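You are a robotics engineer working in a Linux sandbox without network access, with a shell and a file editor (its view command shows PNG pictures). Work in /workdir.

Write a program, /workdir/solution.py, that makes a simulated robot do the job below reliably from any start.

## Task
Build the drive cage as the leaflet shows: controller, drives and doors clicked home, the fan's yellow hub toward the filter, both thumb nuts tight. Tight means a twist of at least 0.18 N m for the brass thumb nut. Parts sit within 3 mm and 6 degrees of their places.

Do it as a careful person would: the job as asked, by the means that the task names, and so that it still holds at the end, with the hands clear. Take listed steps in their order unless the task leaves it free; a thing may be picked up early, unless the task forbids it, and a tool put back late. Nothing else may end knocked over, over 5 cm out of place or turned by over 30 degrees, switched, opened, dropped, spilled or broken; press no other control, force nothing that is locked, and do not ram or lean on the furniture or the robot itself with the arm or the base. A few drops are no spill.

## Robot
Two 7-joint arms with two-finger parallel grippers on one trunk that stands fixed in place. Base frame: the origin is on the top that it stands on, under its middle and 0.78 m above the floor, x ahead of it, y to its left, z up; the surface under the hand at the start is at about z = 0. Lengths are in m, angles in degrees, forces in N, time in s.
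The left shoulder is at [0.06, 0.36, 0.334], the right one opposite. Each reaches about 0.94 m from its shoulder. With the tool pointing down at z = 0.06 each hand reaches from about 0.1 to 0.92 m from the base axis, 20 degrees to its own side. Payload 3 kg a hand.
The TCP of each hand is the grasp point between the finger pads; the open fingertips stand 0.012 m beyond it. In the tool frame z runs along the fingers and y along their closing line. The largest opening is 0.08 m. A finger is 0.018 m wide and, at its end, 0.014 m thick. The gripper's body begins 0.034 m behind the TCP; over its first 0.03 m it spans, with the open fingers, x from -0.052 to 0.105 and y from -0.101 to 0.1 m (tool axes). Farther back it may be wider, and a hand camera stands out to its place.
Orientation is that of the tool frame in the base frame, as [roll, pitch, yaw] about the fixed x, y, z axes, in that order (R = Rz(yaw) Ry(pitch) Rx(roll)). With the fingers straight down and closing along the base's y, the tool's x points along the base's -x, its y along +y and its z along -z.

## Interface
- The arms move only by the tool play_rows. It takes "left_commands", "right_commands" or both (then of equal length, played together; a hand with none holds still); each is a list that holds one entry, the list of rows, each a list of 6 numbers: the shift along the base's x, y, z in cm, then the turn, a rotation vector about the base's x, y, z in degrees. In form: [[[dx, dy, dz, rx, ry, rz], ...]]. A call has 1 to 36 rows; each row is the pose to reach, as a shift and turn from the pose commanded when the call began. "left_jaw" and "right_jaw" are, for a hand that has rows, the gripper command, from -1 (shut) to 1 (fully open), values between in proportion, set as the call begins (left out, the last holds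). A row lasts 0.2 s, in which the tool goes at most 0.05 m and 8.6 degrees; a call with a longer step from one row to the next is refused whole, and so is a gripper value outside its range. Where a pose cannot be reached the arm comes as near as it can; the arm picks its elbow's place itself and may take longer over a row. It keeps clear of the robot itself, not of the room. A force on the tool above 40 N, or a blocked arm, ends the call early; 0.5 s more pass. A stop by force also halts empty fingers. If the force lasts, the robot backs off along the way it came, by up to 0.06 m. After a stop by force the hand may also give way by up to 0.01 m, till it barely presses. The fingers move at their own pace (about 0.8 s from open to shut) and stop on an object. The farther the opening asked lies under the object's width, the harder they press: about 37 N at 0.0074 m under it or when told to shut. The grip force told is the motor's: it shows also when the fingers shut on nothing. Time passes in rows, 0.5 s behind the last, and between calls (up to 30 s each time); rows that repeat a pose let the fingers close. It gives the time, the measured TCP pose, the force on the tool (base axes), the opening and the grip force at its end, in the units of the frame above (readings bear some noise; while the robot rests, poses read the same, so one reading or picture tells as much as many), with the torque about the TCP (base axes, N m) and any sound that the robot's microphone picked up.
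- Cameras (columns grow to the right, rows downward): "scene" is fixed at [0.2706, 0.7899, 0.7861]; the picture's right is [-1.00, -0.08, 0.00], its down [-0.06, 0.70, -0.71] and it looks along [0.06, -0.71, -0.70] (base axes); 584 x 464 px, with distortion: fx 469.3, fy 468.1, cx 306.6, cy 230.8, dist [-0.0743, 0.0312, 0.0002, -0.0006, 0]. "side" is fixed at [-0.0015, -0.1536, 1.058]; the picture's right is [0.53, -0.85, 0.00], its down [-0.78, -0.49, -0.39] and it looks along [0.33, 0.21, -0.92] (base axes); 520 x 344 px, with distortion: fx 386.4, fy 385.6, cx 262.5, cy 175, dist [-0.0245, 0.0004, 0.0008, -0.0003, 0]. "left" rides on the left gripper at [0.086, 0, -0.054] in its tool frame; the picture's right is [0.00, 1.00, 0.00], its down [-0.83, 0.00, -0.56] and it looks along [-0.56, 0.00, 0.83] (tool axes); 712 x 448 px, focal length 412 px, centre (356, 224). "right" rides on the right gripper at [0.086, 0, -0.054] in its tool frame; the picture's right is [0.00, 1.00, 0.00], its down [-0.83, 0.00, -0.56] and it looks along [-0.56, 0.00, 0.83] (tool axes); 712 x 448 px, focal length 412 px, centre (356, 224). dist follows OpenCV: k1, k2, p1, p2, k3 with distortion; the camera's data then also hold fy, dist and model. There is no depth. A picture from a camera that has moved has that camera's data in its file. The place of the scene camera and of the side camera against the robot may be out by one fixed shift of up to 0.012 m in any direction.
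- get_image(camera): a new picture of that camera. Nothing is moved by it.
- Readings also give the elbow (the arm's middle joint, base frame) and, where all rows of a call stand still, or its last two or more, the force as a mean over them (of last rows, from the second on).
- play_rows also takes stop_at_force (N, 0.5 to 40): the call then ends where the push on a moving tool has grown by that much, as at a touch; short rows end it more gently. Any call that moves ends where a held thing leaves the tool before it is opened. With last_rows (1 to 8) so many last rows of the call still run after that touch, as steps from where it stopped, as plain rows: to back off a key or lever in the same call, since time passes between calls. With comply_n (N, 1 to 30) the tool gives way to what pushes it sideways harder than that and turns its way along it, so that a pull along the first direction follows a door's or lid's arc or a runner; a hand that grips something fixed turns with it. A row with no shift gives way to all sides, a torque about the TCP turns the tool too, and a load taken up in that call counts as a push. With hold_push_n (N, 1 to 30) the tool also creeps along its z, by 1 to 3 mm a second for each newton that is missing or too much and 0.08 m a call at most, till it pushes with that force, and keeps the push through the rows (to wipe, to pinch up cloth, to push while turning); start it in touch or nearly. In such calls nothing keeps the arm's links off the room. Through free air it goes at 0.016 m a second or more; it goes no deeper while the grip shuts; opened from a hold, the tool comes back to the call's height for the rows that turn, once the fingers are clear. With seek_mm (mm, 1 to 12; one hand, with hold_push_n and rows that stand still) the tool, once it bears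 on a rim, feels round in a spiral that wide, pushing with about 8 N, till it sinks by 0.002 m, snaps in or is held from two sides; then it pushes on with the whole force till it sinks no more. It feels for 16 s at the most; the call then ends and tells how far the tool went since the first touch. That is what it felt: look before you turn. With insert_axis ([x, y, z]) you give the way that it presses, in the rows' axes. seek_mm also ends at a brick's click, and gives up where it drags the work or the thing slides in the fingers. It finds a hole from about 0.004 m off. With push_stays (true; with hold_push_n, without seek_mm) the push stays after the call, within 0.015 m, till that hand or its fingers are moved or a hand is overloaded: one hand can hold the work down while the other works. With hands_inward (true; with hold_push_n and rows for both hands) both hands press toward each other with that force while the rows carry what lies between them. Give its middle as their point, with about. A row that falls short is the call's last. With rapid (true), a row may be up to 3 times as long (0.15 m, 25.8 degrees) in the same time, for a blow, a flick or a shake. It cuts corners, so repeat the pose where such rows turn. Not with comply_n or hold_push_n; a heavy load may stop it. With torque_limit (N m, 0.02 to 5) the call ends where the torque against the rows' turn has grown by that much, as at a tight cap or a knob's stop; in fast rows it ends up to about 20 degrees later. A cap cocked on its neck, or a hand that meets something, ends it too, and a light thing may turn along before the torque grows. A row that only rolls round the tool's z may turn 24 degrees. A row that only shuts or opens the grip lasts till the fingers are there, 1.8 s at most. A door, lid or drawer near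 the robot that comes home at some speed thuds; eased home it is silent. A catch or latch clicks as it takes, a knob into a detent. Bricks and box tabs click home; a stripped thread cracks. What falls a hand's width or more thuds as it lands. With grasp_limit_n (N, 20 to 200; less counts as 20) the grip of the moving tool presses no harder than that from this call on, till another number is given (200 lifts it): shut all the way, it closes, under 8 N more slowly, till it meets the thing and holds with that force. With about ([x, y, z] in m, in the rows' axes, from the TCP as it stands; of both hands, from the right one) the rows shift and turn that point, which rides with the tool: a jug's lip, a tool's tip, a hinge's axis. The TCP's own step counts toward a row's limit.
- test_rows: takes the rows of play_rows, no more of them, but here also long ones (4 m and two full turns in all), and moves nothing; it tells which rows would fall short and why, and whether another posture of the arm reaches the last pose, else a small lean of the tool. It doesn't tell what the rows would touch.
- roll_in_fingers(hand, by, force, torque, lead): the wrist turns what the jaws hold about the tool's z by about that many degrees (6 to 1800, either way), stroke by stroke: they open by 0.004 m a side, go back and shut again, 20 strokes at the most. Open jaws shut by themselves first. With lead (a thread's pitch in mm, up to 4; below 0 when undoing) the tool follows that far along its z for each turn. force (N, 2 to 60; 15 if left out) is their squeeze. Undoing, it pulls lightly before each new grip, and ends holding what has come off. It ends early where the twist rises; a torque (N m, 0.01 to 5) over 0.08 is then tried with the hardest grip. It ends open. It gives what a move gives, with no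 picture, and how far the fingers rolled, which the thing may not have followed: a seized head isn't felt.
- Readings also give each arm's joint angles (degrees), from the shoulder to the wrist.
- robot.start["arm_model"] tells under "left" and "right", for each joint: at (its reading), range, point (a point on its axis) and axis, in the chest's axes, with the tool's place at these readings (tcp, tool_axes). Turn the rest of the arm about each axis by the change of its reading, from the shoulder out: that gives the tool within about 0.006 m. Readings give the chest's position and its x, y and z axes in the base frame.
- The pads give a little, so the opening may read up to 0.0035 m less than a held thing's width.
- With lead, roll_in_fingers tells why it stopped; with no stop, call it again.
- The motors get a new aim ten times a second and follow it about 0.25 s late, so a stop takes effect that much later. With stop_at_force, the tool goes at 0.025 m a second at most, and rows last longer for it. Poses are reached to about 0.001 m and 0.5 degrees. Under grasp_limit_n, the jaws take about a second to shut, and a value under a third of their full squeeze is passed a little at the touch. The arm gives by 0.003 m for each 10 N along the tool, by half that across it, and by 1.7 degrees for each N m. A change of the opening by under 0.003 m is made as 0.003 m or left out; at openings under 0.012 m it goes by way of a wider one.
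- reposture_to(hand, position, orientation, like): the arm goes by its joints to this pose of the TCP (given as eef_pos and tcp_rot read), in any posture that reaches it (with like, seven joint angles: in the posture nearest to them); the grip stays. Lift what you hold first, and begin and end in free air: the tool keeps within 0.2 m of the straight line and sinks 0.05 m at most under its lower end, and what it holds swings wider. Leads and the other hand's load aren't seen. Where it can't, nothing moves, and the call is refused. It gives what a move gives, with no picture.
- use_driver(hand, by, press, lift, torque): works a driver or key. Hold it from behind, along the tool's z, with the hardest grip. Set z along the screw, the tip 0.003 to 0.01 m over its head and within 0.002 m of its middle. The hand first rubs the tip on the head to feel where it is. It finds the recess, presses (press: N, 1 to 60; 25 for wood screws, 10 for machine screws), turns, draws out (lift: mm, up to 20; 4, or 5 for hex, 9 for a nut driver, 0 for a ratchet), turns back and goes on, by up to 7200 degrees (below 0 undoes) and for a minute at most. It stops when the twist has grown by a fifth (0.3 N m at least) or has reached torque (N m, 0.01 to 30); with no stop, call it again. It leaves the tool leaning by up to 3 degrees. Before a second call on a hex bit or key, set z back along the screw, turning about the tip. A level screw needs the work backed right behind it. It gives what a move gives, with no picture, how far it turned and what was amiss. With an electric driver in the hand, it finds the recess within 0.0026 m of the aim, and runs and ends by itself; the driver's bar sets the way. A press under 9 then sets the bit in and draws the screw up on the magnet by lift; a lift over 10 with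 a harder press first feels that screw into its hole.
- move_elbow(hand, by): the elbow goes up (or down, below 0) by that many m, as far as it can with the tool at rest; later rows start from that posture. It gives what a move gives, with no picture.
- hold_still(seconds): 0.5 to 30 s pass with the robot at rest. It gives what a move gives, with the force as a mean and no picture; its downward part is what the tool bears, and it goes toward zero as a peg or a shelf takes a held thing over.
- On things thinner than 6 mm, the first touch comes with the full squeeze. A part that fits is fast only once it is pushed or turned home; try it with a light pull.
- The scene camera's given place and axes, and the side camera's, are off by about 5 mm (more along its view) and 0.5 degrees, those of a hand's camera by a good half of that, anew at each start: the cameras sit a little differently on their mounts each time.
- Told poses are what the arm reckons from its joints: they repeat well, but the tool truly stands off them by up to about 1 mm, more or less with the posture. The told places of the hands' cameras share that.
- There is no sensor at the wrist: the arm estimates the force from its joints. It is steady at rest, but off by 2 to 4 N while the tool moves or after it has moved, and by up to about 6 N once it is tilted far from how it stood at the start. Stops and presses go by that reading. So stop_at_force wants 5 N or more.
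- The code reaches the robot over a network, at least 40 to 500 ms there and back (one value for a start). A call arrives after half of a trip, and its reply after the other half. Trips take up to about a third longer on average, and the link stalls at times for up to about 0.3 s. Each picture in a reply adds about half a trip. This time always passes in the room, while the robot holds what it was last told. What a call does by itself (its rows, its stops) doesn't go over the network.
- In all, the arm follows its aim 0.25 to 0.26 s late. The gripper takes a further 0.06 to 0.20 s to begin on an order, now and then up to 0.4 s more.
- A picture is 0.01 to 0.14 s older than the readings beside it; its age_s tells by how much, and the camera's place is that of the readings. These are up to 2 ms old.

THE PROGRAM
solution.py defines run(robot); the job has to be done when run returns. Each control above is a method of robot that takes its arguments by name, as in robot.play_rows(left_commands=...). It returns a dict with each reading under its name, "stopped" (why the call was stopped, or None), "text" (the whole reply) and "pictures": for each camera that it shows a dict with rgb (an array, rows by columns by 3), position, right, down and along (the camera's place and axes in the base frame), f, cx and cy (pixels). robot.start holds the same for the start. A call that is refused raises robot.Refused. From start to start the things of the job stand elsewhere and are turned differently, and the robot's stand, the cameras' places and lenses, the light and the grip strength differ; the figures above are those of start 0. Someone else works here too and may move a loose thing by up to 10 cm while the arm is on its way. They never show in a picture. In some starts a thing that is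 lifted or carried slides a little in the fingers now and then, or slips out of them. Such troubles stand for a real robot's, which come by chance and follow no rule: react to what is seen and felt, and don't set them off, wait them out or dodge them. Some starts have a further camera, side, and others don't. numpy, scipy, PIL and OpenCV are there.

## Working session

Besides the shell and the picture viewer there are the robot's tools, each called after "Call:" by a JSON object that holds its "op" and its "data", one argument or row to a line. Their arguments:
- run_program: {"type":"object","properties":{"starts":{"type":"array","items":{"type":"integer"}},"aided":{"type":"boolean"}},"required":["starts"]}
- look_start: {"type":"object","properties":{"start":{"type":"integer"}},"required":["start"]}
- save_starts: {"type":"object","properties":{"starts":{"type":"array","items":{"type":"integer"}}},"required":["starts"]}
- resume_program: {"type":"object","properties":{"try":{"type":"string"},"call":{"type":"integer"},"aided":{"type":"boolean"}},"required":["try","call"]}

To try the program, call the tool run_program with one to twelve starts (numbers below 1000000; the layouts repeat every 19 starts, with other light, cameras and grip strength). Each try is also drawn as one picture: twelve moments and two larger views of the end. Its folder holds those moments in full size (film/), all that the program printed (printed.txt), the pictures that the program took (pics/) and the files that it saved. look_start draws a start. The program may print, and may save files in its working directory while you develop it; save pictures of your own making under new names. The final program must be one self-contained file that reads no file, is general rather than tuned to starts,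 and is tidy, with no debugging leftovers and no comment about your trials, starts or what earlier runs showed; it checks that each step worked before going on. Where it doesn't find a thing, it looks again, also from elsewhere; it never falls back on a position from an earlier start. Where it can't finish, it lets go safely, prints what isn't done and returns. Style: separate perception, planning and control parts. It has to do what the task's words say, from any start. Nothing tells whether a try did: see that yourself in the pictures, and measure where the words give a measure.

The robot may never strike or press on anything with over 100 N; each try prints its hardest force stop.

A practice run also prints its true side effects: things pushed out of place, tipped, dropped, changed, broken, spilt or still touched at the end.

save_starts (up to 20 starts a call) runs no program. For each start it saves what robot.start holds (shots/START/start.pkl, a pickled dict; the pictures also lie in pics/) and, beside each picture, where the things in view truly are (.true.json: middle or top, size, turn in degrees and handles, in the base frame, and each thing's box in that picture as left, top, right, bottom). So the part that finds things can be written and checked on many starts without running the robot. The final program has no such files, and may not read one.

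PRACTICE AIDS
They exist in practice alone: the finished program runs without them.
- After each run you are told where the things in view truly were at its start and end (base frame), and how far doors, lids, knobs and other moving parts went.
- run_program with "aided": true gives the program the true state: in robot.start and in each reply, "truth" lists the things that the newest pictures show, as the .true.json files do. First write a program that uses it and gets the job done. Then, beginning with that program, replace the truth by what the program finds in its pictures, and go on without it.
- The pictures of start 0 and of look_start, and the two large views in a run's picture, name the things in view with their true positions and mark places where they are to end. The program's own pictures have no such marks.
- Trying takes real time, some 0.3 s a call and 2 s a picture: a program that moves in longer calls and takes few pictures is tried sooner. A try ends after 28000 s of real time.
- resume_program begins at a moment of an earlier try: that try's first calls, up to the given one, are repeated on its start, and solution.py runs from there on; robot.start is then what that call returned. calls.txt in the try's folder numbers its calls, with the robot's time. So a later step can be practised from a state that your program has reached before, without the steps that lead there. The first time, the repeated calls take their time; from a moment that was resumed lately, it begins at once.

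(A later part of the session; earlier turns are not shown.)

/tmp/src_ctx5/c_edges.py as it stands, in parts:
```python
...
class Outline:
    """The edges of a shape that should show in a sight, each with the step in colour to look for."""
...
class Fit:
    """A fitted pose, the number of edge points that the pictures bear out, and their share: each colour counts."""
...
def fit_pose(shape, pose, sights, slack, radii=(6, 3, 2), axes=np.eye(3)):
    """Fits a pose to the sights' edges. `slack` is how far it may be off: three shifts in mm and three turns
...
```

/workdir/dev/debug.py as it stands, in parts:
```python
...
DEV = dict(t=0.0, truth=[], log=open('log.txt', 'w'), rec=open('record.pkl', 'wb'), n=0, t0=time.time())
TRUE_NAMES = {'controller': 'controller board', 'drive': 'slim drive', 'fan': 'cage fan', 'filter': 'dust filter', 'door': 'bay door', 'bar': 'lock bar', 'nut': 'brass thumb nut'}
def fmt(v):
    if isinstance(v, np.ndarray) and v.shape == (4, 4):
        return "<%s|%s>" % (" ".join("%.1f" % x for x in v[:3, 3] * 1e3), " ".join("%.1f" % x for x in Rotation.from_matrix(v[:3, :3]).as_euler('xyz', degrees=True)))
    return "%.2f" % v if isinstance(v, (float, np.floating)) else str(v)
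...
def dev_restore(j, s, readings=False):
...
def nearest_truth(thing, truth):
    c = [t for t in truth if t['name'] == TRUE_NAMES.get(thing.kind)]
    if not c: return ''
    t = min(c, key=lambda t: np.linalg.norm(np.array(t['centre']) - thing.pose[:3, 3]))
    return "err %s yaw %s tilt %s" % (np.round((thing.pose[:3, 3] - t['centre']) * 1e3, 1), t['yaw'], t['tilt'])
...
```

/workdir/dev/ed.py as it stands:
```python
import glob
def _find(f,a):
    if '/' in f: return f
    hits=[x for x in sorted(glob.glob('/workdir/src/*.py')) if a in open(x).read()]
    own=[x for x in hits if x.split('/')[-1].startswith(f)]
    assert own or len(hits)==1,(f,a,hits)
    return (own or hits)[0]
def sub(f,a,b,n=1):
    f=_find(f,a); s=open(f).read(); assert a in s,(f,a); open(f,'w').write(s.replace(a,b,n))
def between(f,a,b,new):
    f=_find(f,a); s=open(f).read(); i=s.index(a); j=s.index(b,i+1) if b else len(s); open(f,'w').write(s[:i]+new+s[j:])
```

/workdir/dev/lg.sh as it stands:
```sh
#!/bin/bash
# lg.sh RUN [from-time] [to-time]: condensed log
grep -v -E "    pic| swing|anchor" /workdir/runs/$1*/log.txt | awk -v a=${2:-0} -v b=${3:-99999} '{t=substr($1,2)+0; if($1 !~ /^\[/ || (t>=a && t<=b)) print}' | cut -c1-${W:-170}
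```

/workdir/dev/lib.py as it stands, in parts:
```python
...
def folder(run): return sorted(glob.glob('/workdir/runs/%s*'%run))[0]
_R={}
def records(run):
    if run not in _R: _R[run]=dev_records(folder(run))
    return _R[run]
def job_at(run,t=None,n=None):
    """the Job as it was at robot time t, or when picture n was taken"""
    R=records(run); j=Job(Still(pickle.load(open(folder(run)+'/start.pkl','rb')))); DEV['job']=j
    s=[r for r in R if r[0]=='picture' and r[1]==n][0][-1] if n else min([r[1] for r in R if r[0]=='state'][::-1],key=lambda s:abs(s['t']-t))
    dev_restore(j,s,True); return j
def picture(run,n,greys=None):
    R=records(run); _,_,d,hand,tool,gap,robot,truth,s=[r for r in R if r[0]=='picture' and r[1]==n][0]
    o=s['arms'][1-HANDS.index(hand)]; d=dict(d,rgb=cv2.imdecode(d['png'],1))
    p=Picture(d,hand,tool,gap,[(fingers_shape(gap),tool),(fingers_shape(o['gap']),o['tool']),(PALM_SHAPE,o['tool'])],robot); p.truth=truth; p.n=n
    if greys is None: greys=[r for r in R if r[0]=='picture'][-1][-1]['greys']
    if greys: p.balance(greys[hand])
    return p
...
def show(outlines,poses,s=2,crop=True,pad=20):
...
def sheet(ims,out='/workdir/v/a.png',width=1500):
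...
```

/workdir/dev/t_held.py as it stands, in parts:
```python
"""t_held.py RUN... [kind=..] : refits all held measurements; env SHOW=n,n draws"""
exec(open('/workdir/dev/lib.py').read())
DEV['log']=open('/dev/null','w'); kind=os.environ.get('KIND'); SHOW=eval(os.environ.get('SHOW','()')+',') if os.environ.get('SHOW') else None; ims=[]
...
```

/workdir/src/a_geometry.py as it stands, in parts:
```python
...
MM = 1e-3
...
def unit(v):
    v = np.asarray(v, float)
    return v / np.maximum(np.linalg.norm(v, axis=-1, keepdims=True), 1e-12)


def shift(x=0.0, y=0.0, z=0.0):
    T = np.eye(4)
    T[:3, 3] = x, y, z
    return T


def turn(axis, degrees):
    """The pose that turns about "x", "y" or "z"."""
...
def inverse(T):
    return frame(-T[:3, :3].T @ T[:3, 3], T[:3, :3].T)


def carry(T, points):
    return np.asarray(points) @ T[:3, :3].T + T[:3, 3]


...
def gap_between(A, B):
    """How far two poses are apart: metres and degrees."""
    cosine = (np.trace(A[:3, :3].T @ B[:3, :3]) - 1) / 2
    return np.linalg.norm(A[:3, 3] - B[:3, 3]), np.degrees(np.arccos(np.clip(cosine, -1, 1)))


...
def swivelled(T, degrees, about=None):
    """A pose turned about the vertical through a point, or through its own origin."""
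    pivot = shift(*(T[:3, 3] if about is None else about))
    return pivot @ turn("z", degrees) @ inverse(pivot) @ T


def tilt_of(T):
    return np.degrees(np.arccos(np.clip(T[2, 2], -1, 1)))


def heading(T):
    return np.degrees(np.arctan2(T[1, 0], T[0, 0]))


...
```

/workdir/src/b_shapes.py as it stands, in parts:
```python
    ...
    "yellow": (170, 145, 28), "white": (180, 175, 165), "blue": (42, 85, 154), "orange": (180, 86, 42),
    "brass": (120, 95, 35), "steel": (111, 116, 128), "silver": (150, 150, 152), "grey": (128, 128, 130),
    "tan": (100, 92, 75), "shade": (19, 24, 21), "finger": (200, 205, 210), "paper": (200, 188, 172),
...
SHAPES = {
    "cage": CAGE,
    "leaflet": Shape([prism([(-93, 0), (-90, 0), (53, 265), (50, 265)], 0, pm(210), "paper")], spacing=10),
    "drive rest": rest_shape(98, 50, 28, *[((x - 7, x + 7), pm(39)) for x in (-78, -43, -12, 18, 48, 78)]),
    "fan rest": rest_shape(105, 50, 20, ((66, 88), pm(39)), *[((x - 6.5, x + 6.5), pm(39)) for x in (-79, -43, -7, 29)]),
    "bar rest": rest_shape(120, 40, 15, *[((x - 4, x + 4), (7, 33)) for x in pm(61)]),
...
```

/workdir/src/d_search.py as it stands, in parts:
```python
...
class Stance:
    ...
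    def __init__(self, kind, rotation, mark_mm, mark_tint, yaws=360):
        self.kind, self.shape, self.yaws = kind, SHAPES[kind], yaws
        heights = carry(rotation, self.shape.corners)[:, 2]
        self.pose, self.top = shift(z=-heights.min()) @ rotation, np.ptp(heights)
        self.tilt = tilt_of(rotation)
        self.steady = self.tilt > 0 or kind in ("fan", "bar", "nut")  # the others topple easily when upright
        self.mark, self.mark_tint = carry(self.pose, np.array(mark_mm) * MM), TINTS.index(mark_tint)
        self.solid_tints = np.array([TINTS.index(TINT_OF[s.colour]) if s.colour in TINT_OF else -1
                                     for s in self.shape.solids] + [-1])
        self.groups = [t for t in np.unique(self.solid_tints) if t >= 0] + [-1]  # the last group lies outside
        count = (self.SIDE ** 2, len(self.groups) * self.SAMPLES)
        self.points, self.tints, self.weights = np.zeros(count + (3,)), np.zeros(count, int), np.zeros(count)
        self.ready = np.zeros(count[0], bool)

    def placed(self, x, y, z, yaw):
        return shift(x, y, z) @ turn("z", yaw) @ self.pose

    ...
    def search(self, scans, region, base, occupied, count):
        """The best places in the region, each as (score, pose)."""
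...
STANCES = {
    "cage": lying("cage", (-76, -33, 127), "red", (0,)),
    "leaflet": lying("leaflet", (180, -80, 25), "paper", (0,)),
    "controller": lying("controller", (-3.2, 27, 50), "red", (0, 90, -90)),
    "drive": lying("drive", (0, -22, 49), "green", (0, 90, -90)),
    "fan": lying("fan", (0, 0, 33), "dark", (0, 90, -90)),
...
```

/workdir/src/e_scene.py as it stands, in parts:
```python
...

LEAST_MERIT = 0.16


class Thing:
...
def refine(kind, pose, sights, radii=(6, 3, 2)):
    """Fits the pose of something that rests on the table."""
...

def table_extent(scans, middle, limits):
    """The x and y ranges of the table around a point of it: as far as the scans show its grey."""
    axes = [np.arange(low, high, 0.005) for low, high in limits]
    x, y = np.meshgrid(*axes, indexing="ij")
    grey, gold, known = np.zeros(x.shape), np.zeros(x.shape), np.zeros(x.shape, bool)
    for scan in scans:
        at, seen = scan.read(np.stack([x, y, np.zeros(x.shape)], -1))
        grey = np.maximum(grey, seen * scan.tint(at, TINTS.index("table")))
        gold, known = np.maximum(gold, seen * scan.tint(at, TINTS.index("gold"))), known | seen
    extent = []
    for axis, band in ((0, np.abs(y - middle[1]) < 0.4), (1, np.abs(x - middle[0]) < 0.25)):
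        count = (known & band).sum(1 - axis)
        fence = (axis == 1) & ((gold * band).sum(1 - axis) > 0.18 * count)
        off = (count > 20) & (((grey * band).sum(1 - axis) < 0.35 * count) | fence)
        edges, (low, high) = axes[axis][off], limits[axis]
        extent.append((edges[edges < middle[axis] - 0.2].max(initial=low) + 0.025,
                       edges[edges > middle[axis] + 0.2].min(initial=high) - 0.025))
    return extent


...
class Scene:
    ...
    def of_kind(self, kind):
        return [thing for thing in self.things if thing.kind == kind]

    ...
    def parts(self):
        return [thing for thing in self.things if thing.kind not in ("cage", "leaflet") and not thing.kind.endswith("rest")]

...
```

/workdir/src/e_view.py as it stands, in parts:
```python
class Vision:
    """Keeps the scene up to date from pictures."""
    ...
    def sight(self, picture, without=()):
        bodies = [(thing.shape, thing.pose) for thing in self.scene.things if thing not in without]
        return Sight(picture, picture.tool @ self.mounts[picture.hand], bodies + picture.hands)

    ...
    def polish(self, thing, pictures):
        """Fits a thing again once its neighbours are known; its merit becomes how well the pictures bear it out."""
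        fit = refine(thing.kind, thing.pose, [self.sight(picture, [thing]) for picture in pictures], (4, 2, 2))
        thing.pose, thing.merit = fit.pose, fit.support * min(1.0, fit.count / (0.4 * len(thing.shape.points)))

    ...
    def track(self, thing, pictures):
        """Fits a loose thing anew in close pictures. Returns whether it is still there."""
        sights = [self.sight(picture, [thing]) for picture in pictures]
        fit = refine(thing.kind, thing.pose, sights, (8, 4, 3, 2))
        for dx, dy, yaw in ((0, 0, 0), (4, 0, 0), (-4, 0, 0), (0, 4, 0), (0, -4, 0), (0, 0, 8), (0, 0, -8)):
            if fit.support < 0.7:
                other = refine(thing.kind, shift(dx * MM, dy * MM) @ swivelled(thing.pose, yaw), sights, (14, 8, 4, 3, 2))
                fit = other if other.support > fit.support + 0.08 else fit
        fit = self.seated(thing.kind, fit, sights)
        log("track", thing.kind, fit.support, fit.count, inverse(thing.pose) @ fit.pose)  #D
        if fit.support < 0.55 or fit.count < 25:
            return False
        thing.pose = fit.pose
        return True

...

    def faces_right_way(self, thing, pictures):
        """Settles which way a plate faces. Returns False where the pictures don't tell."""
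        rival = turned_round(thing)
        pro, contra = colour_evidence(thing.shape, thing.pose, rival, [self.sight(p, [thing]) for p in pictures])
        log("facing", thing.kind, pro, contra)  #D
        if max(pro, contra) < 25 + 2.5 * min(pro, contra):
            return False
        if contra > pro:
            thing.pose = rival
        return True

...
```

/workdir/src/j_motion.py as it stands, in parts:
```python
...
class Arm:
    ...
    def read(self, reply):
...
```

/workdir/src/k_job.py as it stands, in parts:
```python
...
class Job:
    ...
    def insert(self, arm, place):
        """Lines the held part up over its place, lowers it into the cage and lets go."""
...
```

```bash
cd /workdir; dev/lg.sh 021_start0 1490 1760 | cut -c1-200 | tail -32; cat runs/021_start0/printed.txt | tail -5; ls runs/028_start6; tail -5 runs/028_start6/calls.txt
```

```text
[1509 398] track nut 0.75 106 <1.8 0.1 -8.1|0.0 0.7 -6.3>
[1509 398]       truth nut err [ 0.   0.  -0.6] yaw -49.0 tilt 0
[1515 399]  grip 25.00 25.60 [-1.2  1.2  4. ]
[1527 404]  observer <361.1 400.7 325.9|179.7 20.7 89.8>
[1527 405]  held 0.77 69 <-0.7 0.9 0.6|-1.0 1.0 -0.1>
[1527 405]       truth nut err [-0.6 -0.2  0.4] yaw -14.0 tilt 1
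[1531 406] === fill nut -100.00
[1534 407]  observer <361.0 400.7 326.0|179.8 20.7 89.9>
[1534 409]  held 0.81 88 <0.6 -0.0 0.5|-0.1 -0.7 -0.1>
[1534 409]       truth nut err [-0.3  0.3  0.5] yaw 16.0 tilt 1
[1536 409] === fill nut -100.00
[1539 410]  observer <361.0 400.7 326.0|179.8 20.7 89.9>
[1539 412]  held 0.79 84 <-0.1 0.1 0.2|0.2 0.1 -0.3>
[1539 412]       truth nut err [-0.8 -0.3  1.1] yaw 46.0 tilt 1
[1542 414]  held 0.77 83 <0.1 0.0 -0.2|0.3 -0.4 -0.3>
[1542 414]       truth nut err [-1.   0.3  0.7] yaw 46.0 tilt 1
[1542 414]  miss 0.55 <-0.1 -0.2 -0.3|0.5 -0.3 -0.4>
[1546 415]  nut down 6.71 [ 0.  -0.7  1. ]
[1546 418]  held 0.72 72 <-0.2 -0.2 -0.0|-0.3 0.9 -0.4>
[1546 418]       truth nut err [-0.3  0.2  0.5] yaw 47.0 tilt 0
[1599 437]    ! roll_in_fingers  {'fingers rolled': 720.0, 'strokes': 6} [ 0.3 -2.   0.4] [-0.8  1.4  2.3]
[1599 437]  nut roll 4.89 [-0.8  1.4  2.3] 0.04 <361.7 230.4 161.6|179.3 0.6 -89.6> [-0.12, -0.13, 0.01]
[1599 437] [{'name': 'brass thumb nut', 'centre': [0.179, 0.045, 0.007], 'size': [0.026, 0.026, 0.013], 'yaw': -82.0, 'tilt': 0, 'foot_top_z': [0.0, 0.013]}, {'name': 'br
[1651 455]    ! roll_in_fingers  {'fingers rolled': 720.0, 'strokes': 6} [ 0.1 -1.8  0.5] [0.1 0.3 2.2]
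[1651 455]  nut roll 2.19 [0.1 0.3 2.2] 0.04 <361.7 231.0 158.9|179.0 0.3 -90.3> [-0.01, -0.07, -0.08]
[1651 456] [{'name': 'brass thumb nut', 'centre': [0.179, 0.045, 0.007], 'size': [0.026, 0.026, 0.013], 'yaw': -82.0, 'tilt': 0, 'foot_top_z': [0.0, 0.013]}, {'name': 'br
[1704 476]    ! roll_in_fingers  {'fingers rolled': 720.0, 'strokes': 6} [ 0.  -1.6  0.7] [0.6 0.6 1.7]
[1704 476]  nut roll 0.40 [0.6 0.6 1.7] 0.04 <361.4 229.8 157.1|178.4 -0.1 -90.9> [-0.07, 0.17, 0.0]
[1704 476] [{'name': 'brass thumb nut', 'centre': [0.179, 0.045, 0.007], 'size': [0.026, 0.026, 0.013], 'yaw': -82.0, 'tilt': 0, 'foot_top_z': [0.0, 0.013]}, {'name': 'br
[1720 483]    ! roll_in_fingers the twist at the wrist rose to the torque asked for {'heard': 'snap', 'fingers rolled': 122.0, 'strokes': 3} [-0.1 -1.7  0.4] [0.1 2.2 1.3
[1720 483]  nut roll -0.08 [0.1 2.2 1.3] 0.04 <361.6 229.8 156.6|179.8 -1.8 -170.6> [-0.19, 0.06, -0.09]
[1720 483] [{'name': 'brass thumb nut', 'centre': [0.179, 0.045, 0.007], 'size': [0.026, 0.026, 0.013], 'yaw': -82.0, 'tilt': 0, 'foot_top_z': [0.0, 0.013]}, {'name': 'br
door: the left arm didn't get there: stopped (left hand): the held thing left the tool; the commanded pose is now the measured one
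door: it isn't where it was
nut: it has turned in the fingers
nut: it has turned in the fingers
real time 509 s, robot 1789 s, 152 pictures
calls.txt
film
film.png
log.txt
pics
printed.txt
record.pkl
solution.py
start.pkl
643 1593.7 s get_image
644 1595.5 s play_rows
645 1597.0 s play_rows
646 1599.8 s reposture_to
647 1600.8 s reposture_to
```

```bash
cd /workdir; for f in runs/02[78]*/log.txt; do awk -v f=$f '/ track /{ if ($5+0<0.6) printf "%s %s %s %s %s %s %s %s %s %s\n", substr(f,6,11), $1,$4,$5,$6,$7,$8,$9,$10,$11}' $f; done | cut -c1-120
```

```text
027_start0/ [400 filter 0.58 67 <0.1 -0.1 -0.0|-0.1 -0.1 0.0>
027_start5/ [107 fan 0.23 66 <4.2 -11.6 -0.2|-0.4 -0.2 18.9>
027_start5/ [127 fan 0.41 109 <4.3 -0.5 1.2|-0.2 0.5 0.3>
027_start5/ [137 fan 0.39 153 <5.0 6.1 1.1|-0.2 0.8 1.3>
027_start5/ [529 filter 0.57 83 <0.1 0.1 -0.1|0.1 0.0 -0.0>
027_start5/ [936 door 0.43 77 <1.2 -1.2 4.1|-1.6 2.1 3.8>
027_start5/ [936 door 0.43 77 <1.2 -1.2 4.1|-1.6 2.1 3.8>
027_start7/ [158 drive 0.50 56 <1.4 1.0 2.8|-0.4 0.1 -1.3>
027_start7/ [158 drive 0.50 56 <1.4 1.0 2.8|-0.4 0.1 -1.3>
027_start7/ [228 drive 0.59 60 <0.2 -0.3 0.1|-0.4 -0.1 -0.4>
027_start7/ [231 drive 0.51 100 <0.1 0.1 0.1|-0.3 0.0 -0.2>
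027_start7/ [440 filter 0.33 102 <0.1 -2.1 -0.1|0.4 -0.0 -0.2>
027_start7/ [440 filter 0.59 17 <5.9 -0.7 -0.0|0.2 -0.1 2.7>
027_start7/ [453 filter 0.56 92 <0.1 0.7 0.8|0.9 -0.1 -0.1>
027_start7/ [540 filter 0.18 73 <-2.1 -1.1 -0.1|-0.2 0.2 -0.3>
027_start7/ [548 filter 0.20 69 <1.7 -2.1 0.2|0.2 0.6 1.0>
027_start7/ [558 filter 0.17 37 <1.2 3.9 -2.5|-0.1 0.6 1.0>
027_start7/ [595 filter 0.12 81 <-5.5 10.4 6.5|0.3 -1.8 3.0>
027_start7/ [603 filter 0.25 99 <5.6 0.4 0.5|-0.0 -0.6 -3.6>
027_start7/ [631 filter 0.19 77 <0.0 0.1 0.2|-0.4 0.1 0.0>
027_start7/ [649 filter 0.34 123 <7.4 6.2 -0.1|0.1 -0.5 0.3>
027_start7/ [673 filter 0.20 58 <-2.2 -5.5 -0.0|-0.1 0.0 0.0>
027_start7/ [680 filter 0.20 76 <-3.8 6.8 0.1|0.0 0.1 -2.3>
027_start7/ [690 filter 0.29 75 <-1.4 -1.1 2.6|-0.5 -0.2 0.0>
027_start7/ [698 filter 0.12 31 <4.5 -0.9 -1.6|0.7 -0.1 -4.8>
027_start7/ [734 filter 0.10 57 <0.9 4.7 -1.4|-0.3 -0.0 0.1>
027_start7/ [743 filter 0.30 107 <6.7 4.0 4.7|0.3 0.3 -3.0>
027_start7/ [798 filter 0.15 77 <-4.5 -2.0 2.4|0.1 1.0 -0.4>
027_start7/ [806 filter 0.20 52 <2.4 0.3 -0.1|0.2 0.3 -0.4>
027_start7/ [816 filter 0.21 67 <1.1 1.0 -3.5|-0.5 0.4 0.9>
028_start2/ [490 door 0.39 127 <0.0 0.0 -0.0|-0.0 -0.0 0.0>
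028_start2/ [490 door 0.00 1 <0.0 0.4 0.0|2.0 0.1 -0.1>
028_start2/ [1033 nut 0.57 36 <0.0 0.6 0.5|-1.7 -1.7 -0.2>
028_start2/ [1039 nut 0.59 91 <-0.3 1.7 -0.1|0.1 0.4 -4.9>
028_start2/ [1255 nut 0.52 39 <0.3 0.6 1.3|-3.7 -0.9 0.2>
028_start2/ [1255 nut 0.52 39 <0.3 0.6 1.3|-3.7 -0.9 0.2>
028_start3/ [1146 door 0.49 87 <6.9 -0.8 5.0|11.3 1.8 -15.6>
028_start3/ [1146 door 0.49 87 <6.9 -0.8 5.0|11.3 1.8 -15.6>
028_start4/ [1851 door 0.46 56 <-0.0 -0.9 0.8|3.0 -0.0 -0.0>
028_start4/ [1851 door 0.46 56 <-0.0 -0.9 0.8|3.0 -0.0 -0.0>
028_start6/ [464 fan 0.26 60 <0.4 0.0 -0.6|0.0 -0.0 -0.0>
028_start6/ [475 fan 0.23 96 <-0.5 0.2 -0.3|0.0 0.0 -0.2>
028_start6/ [544 filter 0.51 101 <0.9 -0.1 0.0|-0.0 -0.6 -0.6>
028_start6/ [1100 nut 0.33 55 <-0.6 -1.1 4.2|2.2 -0.5 -1.3>
028_start6/ [1100 nut 0.00 0 <0.0 -0.0 -0.0|-0.1 -0.0 0.0>
028_start6/ [1116 nut 0.48 30 <0.7 -0.4 0.0|-0.1 -0.1 1.1>
028_start6/ [1116 nut 0.48 30 <0.7 -0.4 0.0|-0.1 -0.1 1.1>
028_start8/ [149 drive 0.52 66 <2.6 -1.4 1.5|-0.5 -0.7 2.4>
028_start8/ [149 drive 0.52 66 <2.6 -1.4 1.5|-0.5 -0.7 2.4>
028_start8/ [162 drive 0.58 169 <0.1 -1.0 1.1|-0.4 -1.0 -1.5>
028_start8/ [362 fan 0.52 99 <-1.6 -2.4 -0.1|-0.1 2.7 1.7>
028_start8/ [362 fan 0.52 99 <-1.6 -2.4 -0.1|-0.1 2.7 1.7>
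028_start8/ [418 filter 0.56 107 <0.4 -3.1 3.0|0.4 0.2 -1.6>
028_start8/ [422 filter 0.54 215 <0.2 1.7 -2.9|-0.8 -0.1 0.3>
028_start8/ [422 filter 0.57 110 <0.2 1.5 -2.9|-0.7 -0.2 0.4>
```

```bash
cd /workdir; cat > dev/t_track.py <<'E'
"""t_track.py RUN:time:kind ... : redo the track at that time (last NP pictures) and show it"""
exec(open('/workdir/dev/lib.py').read())
ims=[]
for a in sys.argv[1:]:
    run,t,kind=a.split(':'); P=[r for r in records(run) if r[0]=='picture' and r[-1]['t']<float(t)+.6][-int(os.environ.get('NP',1)):]
    j=job_at(run,n=P[-1][1]); ps=[picture(run,r[1]) for r in P]; cam=ps[-1].tool@j.vision.mounts[ps[-1].hand]
    c=[th for th in j.scene.things if th.kind==kind and th.place is None]
    th=min(c,key=lambda th:np.linalg.norm(np.cross(unit(th.pose[:3,3]-ps[-1].tool[:3,3]),ps[-1].tool[:3,2])))
    print(a,fmt(th.pose),nearest_truth(th,ps[-1].truth)); ok=j.vision.track(th,ps); print('   ->',ok,fmt(th.pose),nearest_truth(th,ps[-1].truth))
    for p in ps:
        o=Outline(th.shape,th.pose,j.vision.sight(p,[th])); o.search(th.pose,2)
        im=show([o],[th.pose],s=int(os.environ.get('S',2)),pad=30); cv2.putText(im,a,(4,14),0,.45,(0,255,255)); ims.append(im)
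    _R.clear()
sheet(ims)
E
OMP_NUM_THREADS=1 python3 dev/t_track.py 028_start6:464:fan 028_start6:475:fan 028_start6:1100:nut 028_start6:1116:nut 028_start8:149:drive 028_start8:362:fan 028_start8:418:filter 028_start2:1255:nut 028_start4:1851:door| cut -c1-150
```

```text
Traceback (most recent call last):
  File "/workdir/dev/t_track.py", line 8, in <module>
    th=min(c,key=lambda th:np.linalg.norm(np.cross(unit(th.pose[:3,3]-ps[-1].tool[:3,3]),ps[-1].tool[:3,2])))
ValueError: min() iterable argument is empty
```

View /workdir/v/a.png

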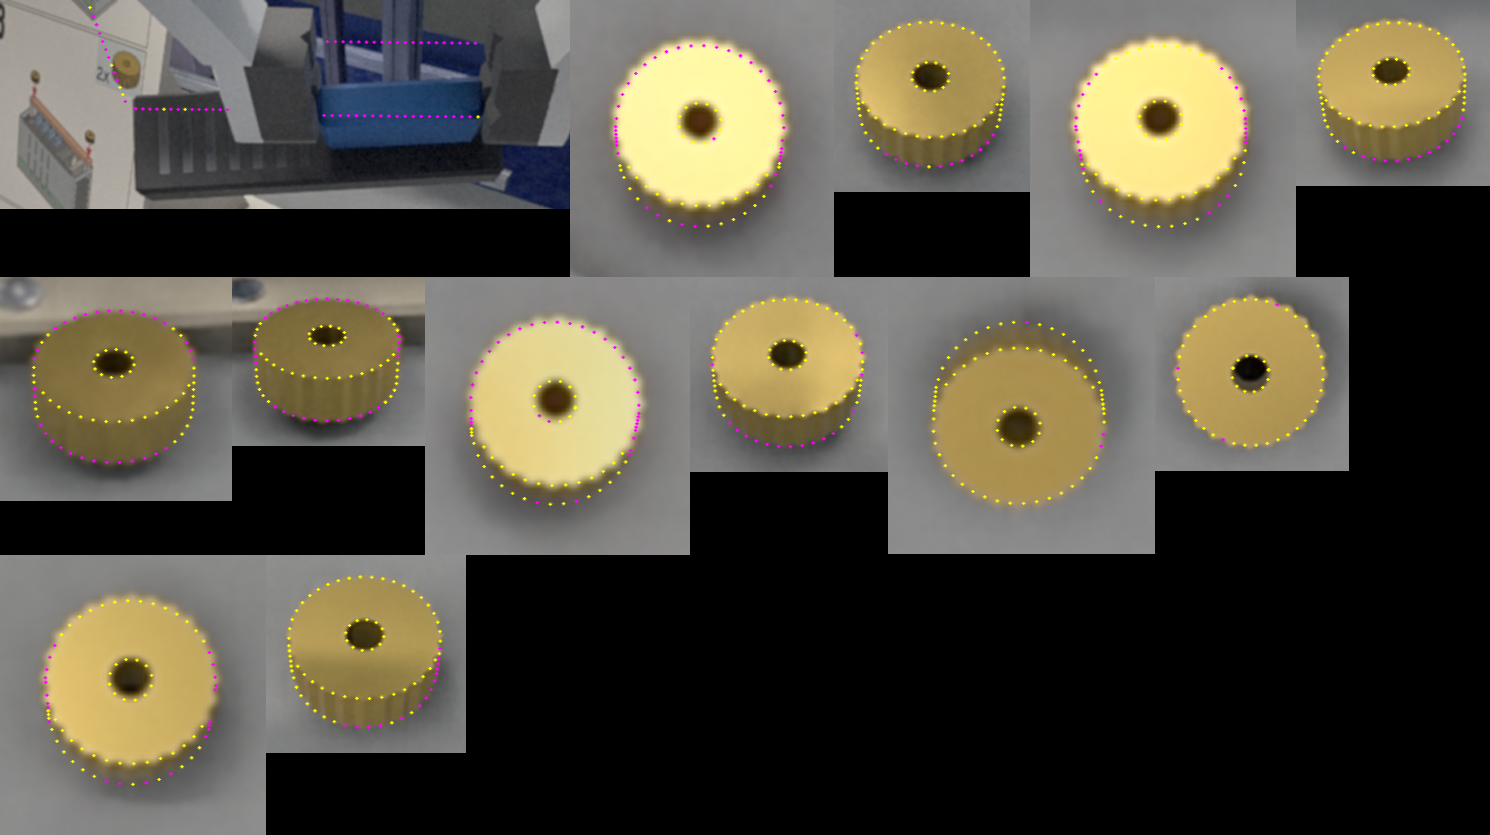

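```bash
cd /workdir; dev/lg.sh 028_start6 420 500 | cut -c1-150; OMP_NUM_THREADS=1 python3 dev/t_track.py 028_start6:1100:nut 028_start8:149:drive 028_start8:362:fan 028_start8:418:filter 028_start2:1255:nut 028_start4:1851:door 027_start7:158:drive| cut -c1-150
```

```text
[422 336]    ! play_rows stopped in row 16 (right hand): FORCE (line) {'heard': 'snap'} [ 4.  -0.4  0.5] [-0.2  0.4  1.3]
[422 336]  pressed 20.00 0.79 [-0.2  0.4  1.3] 1
[426 337] === fill fan 52.00
[431 339] facing fan 99 2
[431 340] pick fan right <315.2 -425.9 42.8|0.6 3.3 -90.1> hold <0.0 0.0 30.0|-180.0 24.0 90.0> 0.03
[437 342] track fan 0.88 114 <1.9 -0.9 0.3|-0.6 -3.1 0.4>
[437 342]       truth fan err [-0.7  0.2  0. ] yaw -90.0 tilt 0
[441 344] track fan 0.79 238 <-0.2 -0.0 -0.0|0.6 0.1 -0.3>
[441 344]       truth fan err [-0.7  0.4 -0. ] yaw -90.0 tilt 0
[448 346]  grip 14.70 15.00 [ 4.2 -0.3  1.7]
[450 346]    ! play_rows stopped in row 6 (right hand): the held thing left the tool; the commanded pose is now the measured one  [ 4.  -0.5  0.5] [ 2
[450 346] TROUBLE the right arm was stopped: stopped in row 6 (right hand): the held thing left the tool; the commanded pose is now the measured one
[450 346] === fill fan 52.00
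[464 354] facing fan 69 0
[464 354] found fan 0.22 <427.3 -308.9 40.7|0.0 -0.4 1.3>
[464 354] track fan 0.26 60 <0.4 0.0 -0.6|0.0 -0.0 -0.0>
[475 358] track fan 0.23 96 <-0.5 0.2 -0.3|0.0 0.0 -0.2>
[477 360] facing fan 48 2
[477 360] found fan 0.60 <314.4 -427.4 43.1|0.3 0.4 -90.8>
[485 363] track fan 0.95 348 <0.4 -0.0 -0.2|-0.3 -0.3 0.4>
[488 365] facing fan 105 0
[488 366] pick fan right <314.3 -427.8 42.9|-0.0 0.1 -90.4> hold <0.0 0.0 30.0|-180.0 24.0 90.0> 0.03
[494 368] track fan 0.65 117 <-0.4 0.1 0.1|0.0 0.0 -0.1>
[494 368]       truth fan err [-0.6  0.6  0. ] yaw -91.0 tilt 0
[498 369] track fan 0.69 241 <0.2 0.1 0.0|-0.0 -0.1 -0.1>
[498 369]       truth fan err [-0.5  0.4  0. ] yaw -91.0 tilt 0
028_start6:1100:nut <591.2 -366.1 14.5|0.1 0.0 3.9> err [57.2 26.9  7.5] yaw 44.0 tilt 0
[0 0] track nut 0.00 0 <0.0 -0.0 -0.0|-0.1 -0.0 0.0>
   -> False <591.2 -366.1 14.5|0.1 0.0 3.9> err [57.2 26.9  7.5] yaw 44.0 tilt 0
028_start8:149:drive <411.8 290.0 59.5|-0.8 2.9 -108.0> err [-0.2  3.   1.5] yaw -109.0 tilt 0
[0 1] track drive 0.52 66 <2.6 -1.4 1.5|-0.5 -0.7 2.4>
   -> False <411.8 290.0 59.5|-0.8 2.9 -108.0> err [-0.2  3.   1.5] yaw -109.0 tilt 0
028_start8:362:fan <382.2 -323.2 43.2|0.2 -2.7 -85.1> err [ 1.2 -1.2  0.2] yaw -85.0 tilt 0
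[0 1] track fan 0.52 99 <-1.6 -2.4 -0.1|-0.1 2.7 1.7>
   -> False <382.2 -323.2 43.2|0.2 -2.7 -85.1> err [ 1.2 -1.2  0.2] yaw -85.0 tilt 0
028_start8:418:filter <452.7 407.7 71.9|0.3 0.1 -108.7> err [ 0.7  1.7 -0.1] yaw -109.0 tilt 0
[0 1] track filter 0.56 107 <0.4 -3.1 3.0|0.4 0.2 -1.6>
   -> True <449.6 408.3 74.9|0.7 0.4 -110.3> err [-2.4  2.3  2.9] yaw -109.0 tilt 0
028_start2:1255:nut <330.7 -112.9 4.3|9.9 1.1 5.4> err [-0.3  0.1 -2.7] yaw 52.0 tilt 0
[0 2] track nut 0.52 39 <0.3 0.6 1.3|-3.7 -0.9 0.2>
   -> False <330.7 -112.9 4.3|9.9 1.1 5.4> err [-0.3  0.1 -2.7] yaw 52.0 tilt 0
028_start4:1851:door <600.0 270.0 11.0|120.0 -90.0 0.0> err [-1. -0.  1.] yaw -60.0 tilt 115
[0 2] track door 0.46 56 <-0.0 -0.9 0.8|3.0 -0.0 -0.0>
   -> False <600.0 270.0 11.0|120.0 -90.0 0.0> err [-1. -0.  1.] yaw -60.0 tilt 115
027_start7:158:drive <270.7 271.7 58.3|0.4 1.7 -63.4> err [-1.3  1.7  0.3] yaw -63.0 tilt 0
[0 2] track drive 0.50 56 <1.4 1.0 2.8|-0.4 0.1 -1.3>
   -> False <270.7 271.7 58.3|0.4 1.7 -63.4> err [-1.3  1.7  0.3] yaw -63.0 tilt 0
```

View /workdir/v/a.png

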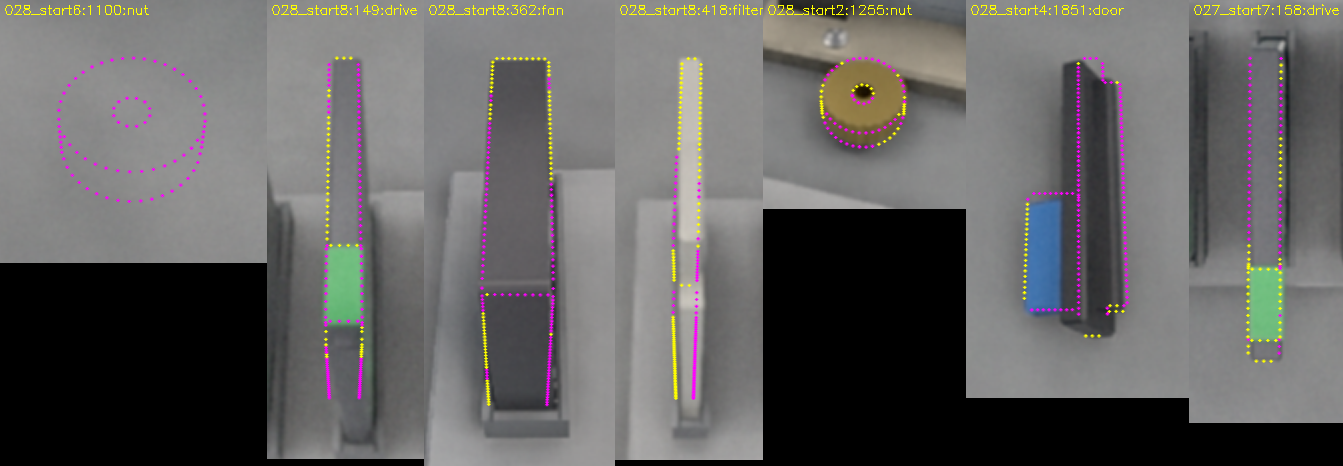

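```bash
cd /workdir; cp -r src /tmp/src_ctx7; cat > dev/t_tracks.py <<'E'
"""t_tracks.py RUN...: redo all pick tracks; prints support and errors"""
exec(open('/workdir/dev/lib.py').read())
import re
DEV['log']=open('/dev/null','w'); rows=[]
_t=Vision.track
def log(*a):
    if a[0]=='track': DEV['sup']=a[2]
for run in sys.argv[1:]:
    L=open(folder(run)+'/log.txt').read().splitlines(); cur=None
    for i,l in enumerate(L):
        m=re.search(r'\] pick (\w+) \w+ <([-\d.]+) ([-\d.]+) ([-\d.]+)',l)
        if m: cur=(m[1],np.array(m.groups()[1:],float)*MM); ns=[]
        m=re.search(r'    pic (\d+)',l)
        if m and cur and i+1<len(L) and ' track ' in L[i+1] and len(ns)<2:
            ns.append(int(m[1]))
            if os.environ.get('KIND',cur[0])!=cur[0]: continue
            if len(ns)==1:
                j=job_at(run,n=ns[0]); th=min(j.scene.of_kind(cur[0]),key=lambda t:np.linalg.norm(t.pose[:3,3]-cur[1])); prior=th.pose
            ps=[picture(run,n) for n in ns]; t0=time.time(); ok=j.vision.track(th,ps)
            c=[t for t in ps[-1].truth if t['name']==TRUE_NAMES[th.kind]]
            t=min(c,key=lambda t:np.linalg.norm(t['centre']-th.pose[:3,3])) if c else dict(centre=[9,9,9],tilt=0)
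            e=(th.pose[:3,3]-t['centre'])*1e3; dt=tilt_of(th.pose)-t['tilt']; rows.append((th.kind,len(ns),ok,DEV['sup'],np.hypot(*e[:2]),abs(e[2]),abs(dt),time.time()-t0))
            if not ok or DEV['sup']<.55 or np.abs(e).max()>1.8 or abs(dt)>3: print(run,ns,th.kind,ok,'%.2f'%DEV['sup'],e.round(1),'tilt %.0f/%d'%(tilt_of(th.pose),t['tilt']))
        if ' grip ' in l or 'TROUBLE' in l: cur=None
    _R.clear()
for k in sorted({r[0] for r in rows}):
    a=np.array([r[3:] for r in rows if r[0]==k and r[2]]); print(k,len(a),'median',np.median(a,0),'p10 support %.2f'%np.percentile(a[:,0],10))
E
cat > /tmp/e.py <<'E'
import sys; sys.path.insert(0,'/workdir/dev')
from ed import *
sub('b_','"brass": (120, 95, 35)','"brass": (140, 115, 48)')
sub('e_s','''def table_extent(''','''def stances_near(kind, pose):
    """The poses close to a given one in which a part is exactly in a stance, on the table or on a rest."""
    for stance, base in itertools.product(STANCES[kind], LEVELS):
        level = pose @ inverse(stance.pose)
        if tilt_of(level) < (30 if kind == "door" else 15) and abs(pose[2, 3] - stance.pose[2, 3] - base) < 5 * MM:
            mark = carry(level, stance.mark) - carry(turn("z", heading(level)), stance.mark)
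            yield stance.placed(*mark[:2], base, heading(level))


def settle(kind, pose, sights, radii):
    """The best fit of a loose part near a pose. One that has it exactly in a stance is preferred."""
    def exact(near):
        return max((fit_pose(SHAPES[kind], start, sights, (5, 5, 0.15, 0.4, 0.4, 5), radii)
                    for start in stances_near(kind, near)), key=lambda fit: fit.support, default=None)

    best = exact(pose)
    if best and best.support > 0.8:
        return best
    free = refine(kind, pose, sights, radii)
    if best and best.support > free.support - 0.08:
        return best
    best = exact(free.pose)
    return best if best and best.support > free.support - 0.08 else free


def table_extent(''')
sub('e_s','LEAST_MERIT = 0.16\n','LEAST_MERIT = 0.16\nLEVELS = (0.0, 0.008, 0.015)  # the table, the plates of the rests, and the saddles of the bar\'s rest\n')
sub('e_v','fit = refine(thing.kind, thing.pose, [self.sight(picture, [thing]) for picture in pictures], (4, 2, 2))','fit = settle(thing.kind, thing.pose, [self.sight(picture, [thing]) for picture in pictures], (4, 2, 2))')
between('e_v','        fit = refine(thing.kind, thing.pose, sights, (8, 4, 3, 2))','    def faces_right_way','''        fit = settle(thing.kind, thing.pose, sights, (8, 4, 3, 2))
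        for dx, dy, yaw in ((0, 0, 0), (4, 0, 0), (-4, 0, 0), (0, 4, 0), (0, -4, 0), (0, 0, 8), (0, 0, -8)):
            if fit.support < 0.7:
                other = settle(thing.kind, shift(dx * MM, dy * MM) @ swivelled(thing.pose, yaw), sights, (14, 8, 4, 3, 2))
                fit = other if other.support > fit.support + 0.08 else fit
        log("track", thing.kind, fit.support, fit.count, inverse(thing.pose) @ fit.pose)  #D
        distance, angle = gap_between(thing.pose, fit.pose)
        if fit.support < (0.42 if distance < 4 * MM and angle < 5 else 0.55) or fit.count < 25:
            return False
        thing.pose = fit.pose
        return True

''')
E
python3 /tmp/e.py; export OMP_NUM_THREADS=1; (python3 dev/t_tracks.py 027_start0 027_start5 028_start1 028_start2 > /tmp/o1 & python3 dev/t_tracks.py 028_start3 028_start4 028_start6 028_start8 027_start7 > /tmp/o2; wait); cat /tmp/o1 /tmp/o2
```

```text
027_start0 [20] controller True 1.00 [-1.4 -1.3  2.5] tilt 1/1
027_start0 [20, 21] controller True 0.92 [-1.6 -1.1  2.2] tilt 1/1
027_start0 [28] drive True 0.77 [-0.8 -2.   1.4] tilt 2/0
027_start0 [45] drive True 0.71 [2.9 0.7 7. ] tilt 0/0
027_start5 [33] controller True 0.99 [-1.8 -2.3  3. ] tilt 2/1
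027_start5 [51] drive True 0.87 [-0.5 -0.6 -8. ] tilt 0/0
027_start5 [51, 52] drive True 0.87 [ 0.5 -0.7 -8. ] tilt 0/0
027_start5 [61] drive True 0.94 [-1.9 -0.3  2.2] tilt 2/0
027_start5 [82] fan True 0.89 [ 4.4 -1.9  7. ] tilt 0/0
028_start1 [30] drive True 0.73 [ 0.1 -3.3 -0.3] tilt 3/0
028_start1 [79] filter True 0.99 [-2.3 -0.3  0. ] tilt 0/0
028_start1 [79, 80] filter True 0.80 [-2.5 -0.2 -0. ] tilt 0/0
028_start2 [82, 83] door False 0.39 [ 44.5 -74.6  -0. ] tilt 90/90
bar 8 median [0.96 0.51 0.03 0.1  0.02] p10 support 0.85
controller 10 median [0.93 1.46 0.03 0.67 0.03] p10 support 0.85
door 93 median [0.84 0.61 0.15 0.09 0.03] p10 support 0.77
drive 33 median [0.85 0.83 0.09 0.33 0.03] p10 support 0.73
fan 8 median [0.77 1.46 0.04 0.46 0.04] p10 support 0.74
filter 10 median [0.86 1.32 0.03 0.2  0.06] p10 support 0.67
nut 28 median [0.92 0.45 0.51 0.18 0.02] p10 support 0.70
028_start3 [18] controller True 0.89 [-1.8 -3.4 -2.6] tilt 1/1
028_start3 [36, 37] drive True 0.84 [-2.3 -0.8 -1.1] tilt 1/0
028_start3 [71] filter True 0.73 [2.7 1.9 0. ] tilt 0/0
028_start3 [71, 72] filter True 0.74 [4.9 2.5 2.3] tilt 1/0
028_start3 [149] door False 0.49 [ 3.8 -8.4 -1.3] tilt 35/0
028_start4 [18] controller True 0.71 [-1.6 -4.2 -1.3] tilt 1/1
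028_start4 [18, 19] controller True 0.76 [-0.2 -2.1  0. ] tilt 0/1
028_start4 [57] drive True 0.86 [-0.  -1.9  0. ] tilt 0/0
028_start4 [117] door True 0.78 [-0.2  0.2 -1.3] tilt 115/90
028_start4 [134, 135] door True 0.90 [ 0.  -1.1 -0.8] tilt 93/90
028_start6 [143, 144] nut True 0.45 [58.5 29.7 -0.5] tilt 0/0
028_start8 [47, 48] drive True 0.81 [-0.7  1.9  1.9] tilt 1/0
028_start8 [72] fan True 0.66 [-1.3  0.3 -2. ] tilt 2/0
028_start8 [80, 81] filter True 0.53 [-0.8  1.6 -0. ] tilt 0/0
027_start7 [18] controller True 0.92 [-3.1 -2.3 -8. ] tilt 0/1
027_start7 [18, 19] controller True 0.82 [-1.8 -1.7 -8. ] tilt 0/1
027_start7 [39, 40] drive True 0.52 [-0.8  0.1  0.2] tilt 0/0
027_start7 [68] fan True 0.70 [-2.9 -0.4 -0.4] tilt 3/0
027_start7 [76] filter True 0.64 [2.8 1.  0. ] tilt 0/0
027_start7 [76, 77] filter False 0.38 [2.8 1.  0. ] tilt 0/0
bar 2 median [0.96 0.38 0.08 0.18 0.02] p10 support 0.95
controller 10 median [0.78 1.76 0.03 0.84 0.05] p10 support 0.72
door 193 median [0.87 0.49 0.04 0.09 0.03] p10 support 0.78
drive 45 median [0.79 0.71 0.04 0.32 0.04] p10 support 0.65
fan 13 median [0.73 0.93 0.05 0.64 0.05] p10 support 0.66
filter 11 median [0.73 1.3  0.02 0.23 0.17] p10 support 0.55
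nut 7 median [0.9  0.81 0.46 0.25 0.01] p10 support 0.71
```

```bash
cd /workdir; cat dev/t_survey.py; cat > /tmp/e.py <<'E'
import sys; sys.path.insert(0,'/workdir/dev')
from ed import *
sub('e_s','LEVELS = (0.0, 0.008, 0.015)  # the table, the plates of the rests, and the saddles of the bar\'s rest\n','')
sub('e_s','''    for stance, base in itertools.product(STANCES[kind], LEVELS):
        level = pose @ inverse(stance.pose)
        if tilt_of(level) < (30 if kind == "door" else 15) and abs(pose[2, 3] - stance.pose[2, 3] - base) < 5 * MM:
''','''    for stance in STANCES[kind]:
        level = pose @ inverse(stance.pose)
        base = min(stance.bases, key=lambda height: abs(pose[2, 3] - stance.pose[2, 3] - height))
        if tilt_of(level) < (30 if kind == "door" else 15) and abs(pose[2, 3] - stance.pose[2, 3] - base) < 9 * MM:
''')
sub('e_s','(5, 5, 0.15, 0.4, 0.4, 5), radii','(5, 5, 0.15, 0.7, 0.7, 5), radii')
sub('d_','''        self.mark, self.mark_tint''','''        self.bases = (0.008,) + (0.0,) * int(self.steady or kind == "door") + (0.015,) * (kind == "bar")  # rests, table
        self.mark, self.mark_tint''')
sub('e_v','''        if fit.support < (0.42 if distance < 4 * MM and angle < 5 else 0.55) or fit.count < 25:
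''','''        gone = len(fit.outlines[-1].ids) > 20 and Fit(fit.pose, fit.outlines[-1:]).support < 0.2
        if gone or fit.support < (0.42 if distance < 4 * MM and angle < 5 else 0.55) or fit.count < 25:
''')
E
python3 /tmp/e.py; cat > dev/t_polish.py <<'E'
exec(open('/workdir/dev/lib.py').read())
DEV['log']=open('/dev/null','w')
for run in sys.argv[1:]:
    L=open(folder(run)+'/log.txt').read(); n=L.split('mount left')[0].count('    pic '); t=float(L.split('     cage ')[0].splitlines()[-1][1:].split()[0])
    j=job_at(run,t=t+.01); 
    R=[r[1] for r in records(run) if r[0]=='state' and r[1]['surveyed']]; dev_restore(j,R[0],True)
    ps=[picture(run,i+1,j.vision.greys) for i in range(n)]; truth=[t for p in ps for t in p.truth]; out=[]
    for th in j.scene.parts():
        old=th.pose; j.vision.polish(th,ps); c=[t for t in truth if t['name']==TRUE_NAMES[th.kind]]
        if not c: continue
        t=min(c,key=lambda t:np.linalg.norm(t['centre']-th.pose[:3,3])); e=(th.pose[:3,3]-t['centre'])*1e3
        if np.abs(e).max()>2.2 or abs(tilt_of(th.pose)-t['tilt'])>2.2 or th.merit<.55: out.append('%s %.2f %s %.0f/%d'%(th.kind,th.merit,e.round().astype(int),tilt_of(th.pose),t['tilt']))
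    print(run,'; '.join(out),flush=True); _R.clear()
E
export OMP_NUM_THREADS=1; (python3 dev/t_polish.py 027_start0 027_start5 028_start1 028_start2 024_start9 024_start10 025_start11 025_start12 025_start13 > /tmp/o1 & python3 dev/t_polish.py 028_start3 028_start4 028_start6 028_start8 027_start7 025_start14 025_start15 025_start16 026_start17 026_start18 > /tmp/o2; wait); cat /tmp/o1 /tmp/o2
```

```text
exec(open('/workdir/dev/lib.py').read())
import resource
DEV['log']=open('/dev/null','w')
for run in sys.argv[1:]:
    t0=time.process_time()
    j,ps=survey_state(run); j.scene.extent=((-0.05, 0.85), (-0.72, 0.75)); j.scene.extent=table_extent(j.vision.scans(ps[:8]),j.scene.cage.pose[:2,3],j.scene.extent); sc=j.vision.scans(ps); need=[p.kind for p in j.places]
    for kind in SEARCH_ORDER: j.vision.discover(sc,kind,need.count(kind))
    old=[t.merit for t in j.scene.things]
    for t in j.scene.things:
        if t.kind in SEARCH_ORDER: j.vision.polish(t,ps)
    print(run,len(ps),match_truth(j.scene.things,[t for p in ps for t in p.truth]),'| %.0fs %dMB'%(time.process_time()-t0,resource.getrusage(0).ru_maxrss//1024),flush=True)
    del j,ps,sc
027_start0 drive 0.80 [ 0 -1  0] 2/0
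027_start5 drive 0.71 [-1 -2  0] 3/0; drive 0.57 [-1 -5  0] 3/0; drive 0.75 [-2 -2  0] 3/0; fan 0.25 [11 -5  0] 0/0
028_start1 controller 0.79 [-1 -2  0] 2/1; filter 0.52 [-1 -1  0] 0/0; drive 0.51 [-1 -5  0] 3/0; drive 0.86 [-1 -3  0] 2/0; drive 0.84 [-1 -2  0] 2/0; drive 0.84 [-1 -2  0] 2/0
028_start2 bar 0.92 [ 1 -2  0] 0/0; door 0.82 [ 0 -2  0] 90/90
028_start3 
028_start4 door 0.81 [-1  0  1] 92/90
028_start6 
028_start8 nut 0.68 [ 0  0 -1] 22/41
027_start7 
025_start14 
025_start15 nut 0.87 [ 1  0 -3] 1/0
025_start16 
026_start17 controller 0.75 [ 0 -3  4] 2/1; filter 0.49 [-1 -1  2] 1/0; drive 0.58 [-1 -1  0] 3/0; drive 0.60 [ 0 -2  0] 3/0; drive 0.62 [-1 -1  0] 2/0; fan 0.71 [ 0 -2  0] 3/0
026_start18 Traceback (most recent call last):
  File "/workdir/dev/t_polish.py", line 6, in <module>
    R=[r[1] for r in records(run) if r[0]=='state' and r[1]['surveyed']]; dev_restore(j,R[0],True)
                                                                                        ~^^^
IndexError: list index out of range
```

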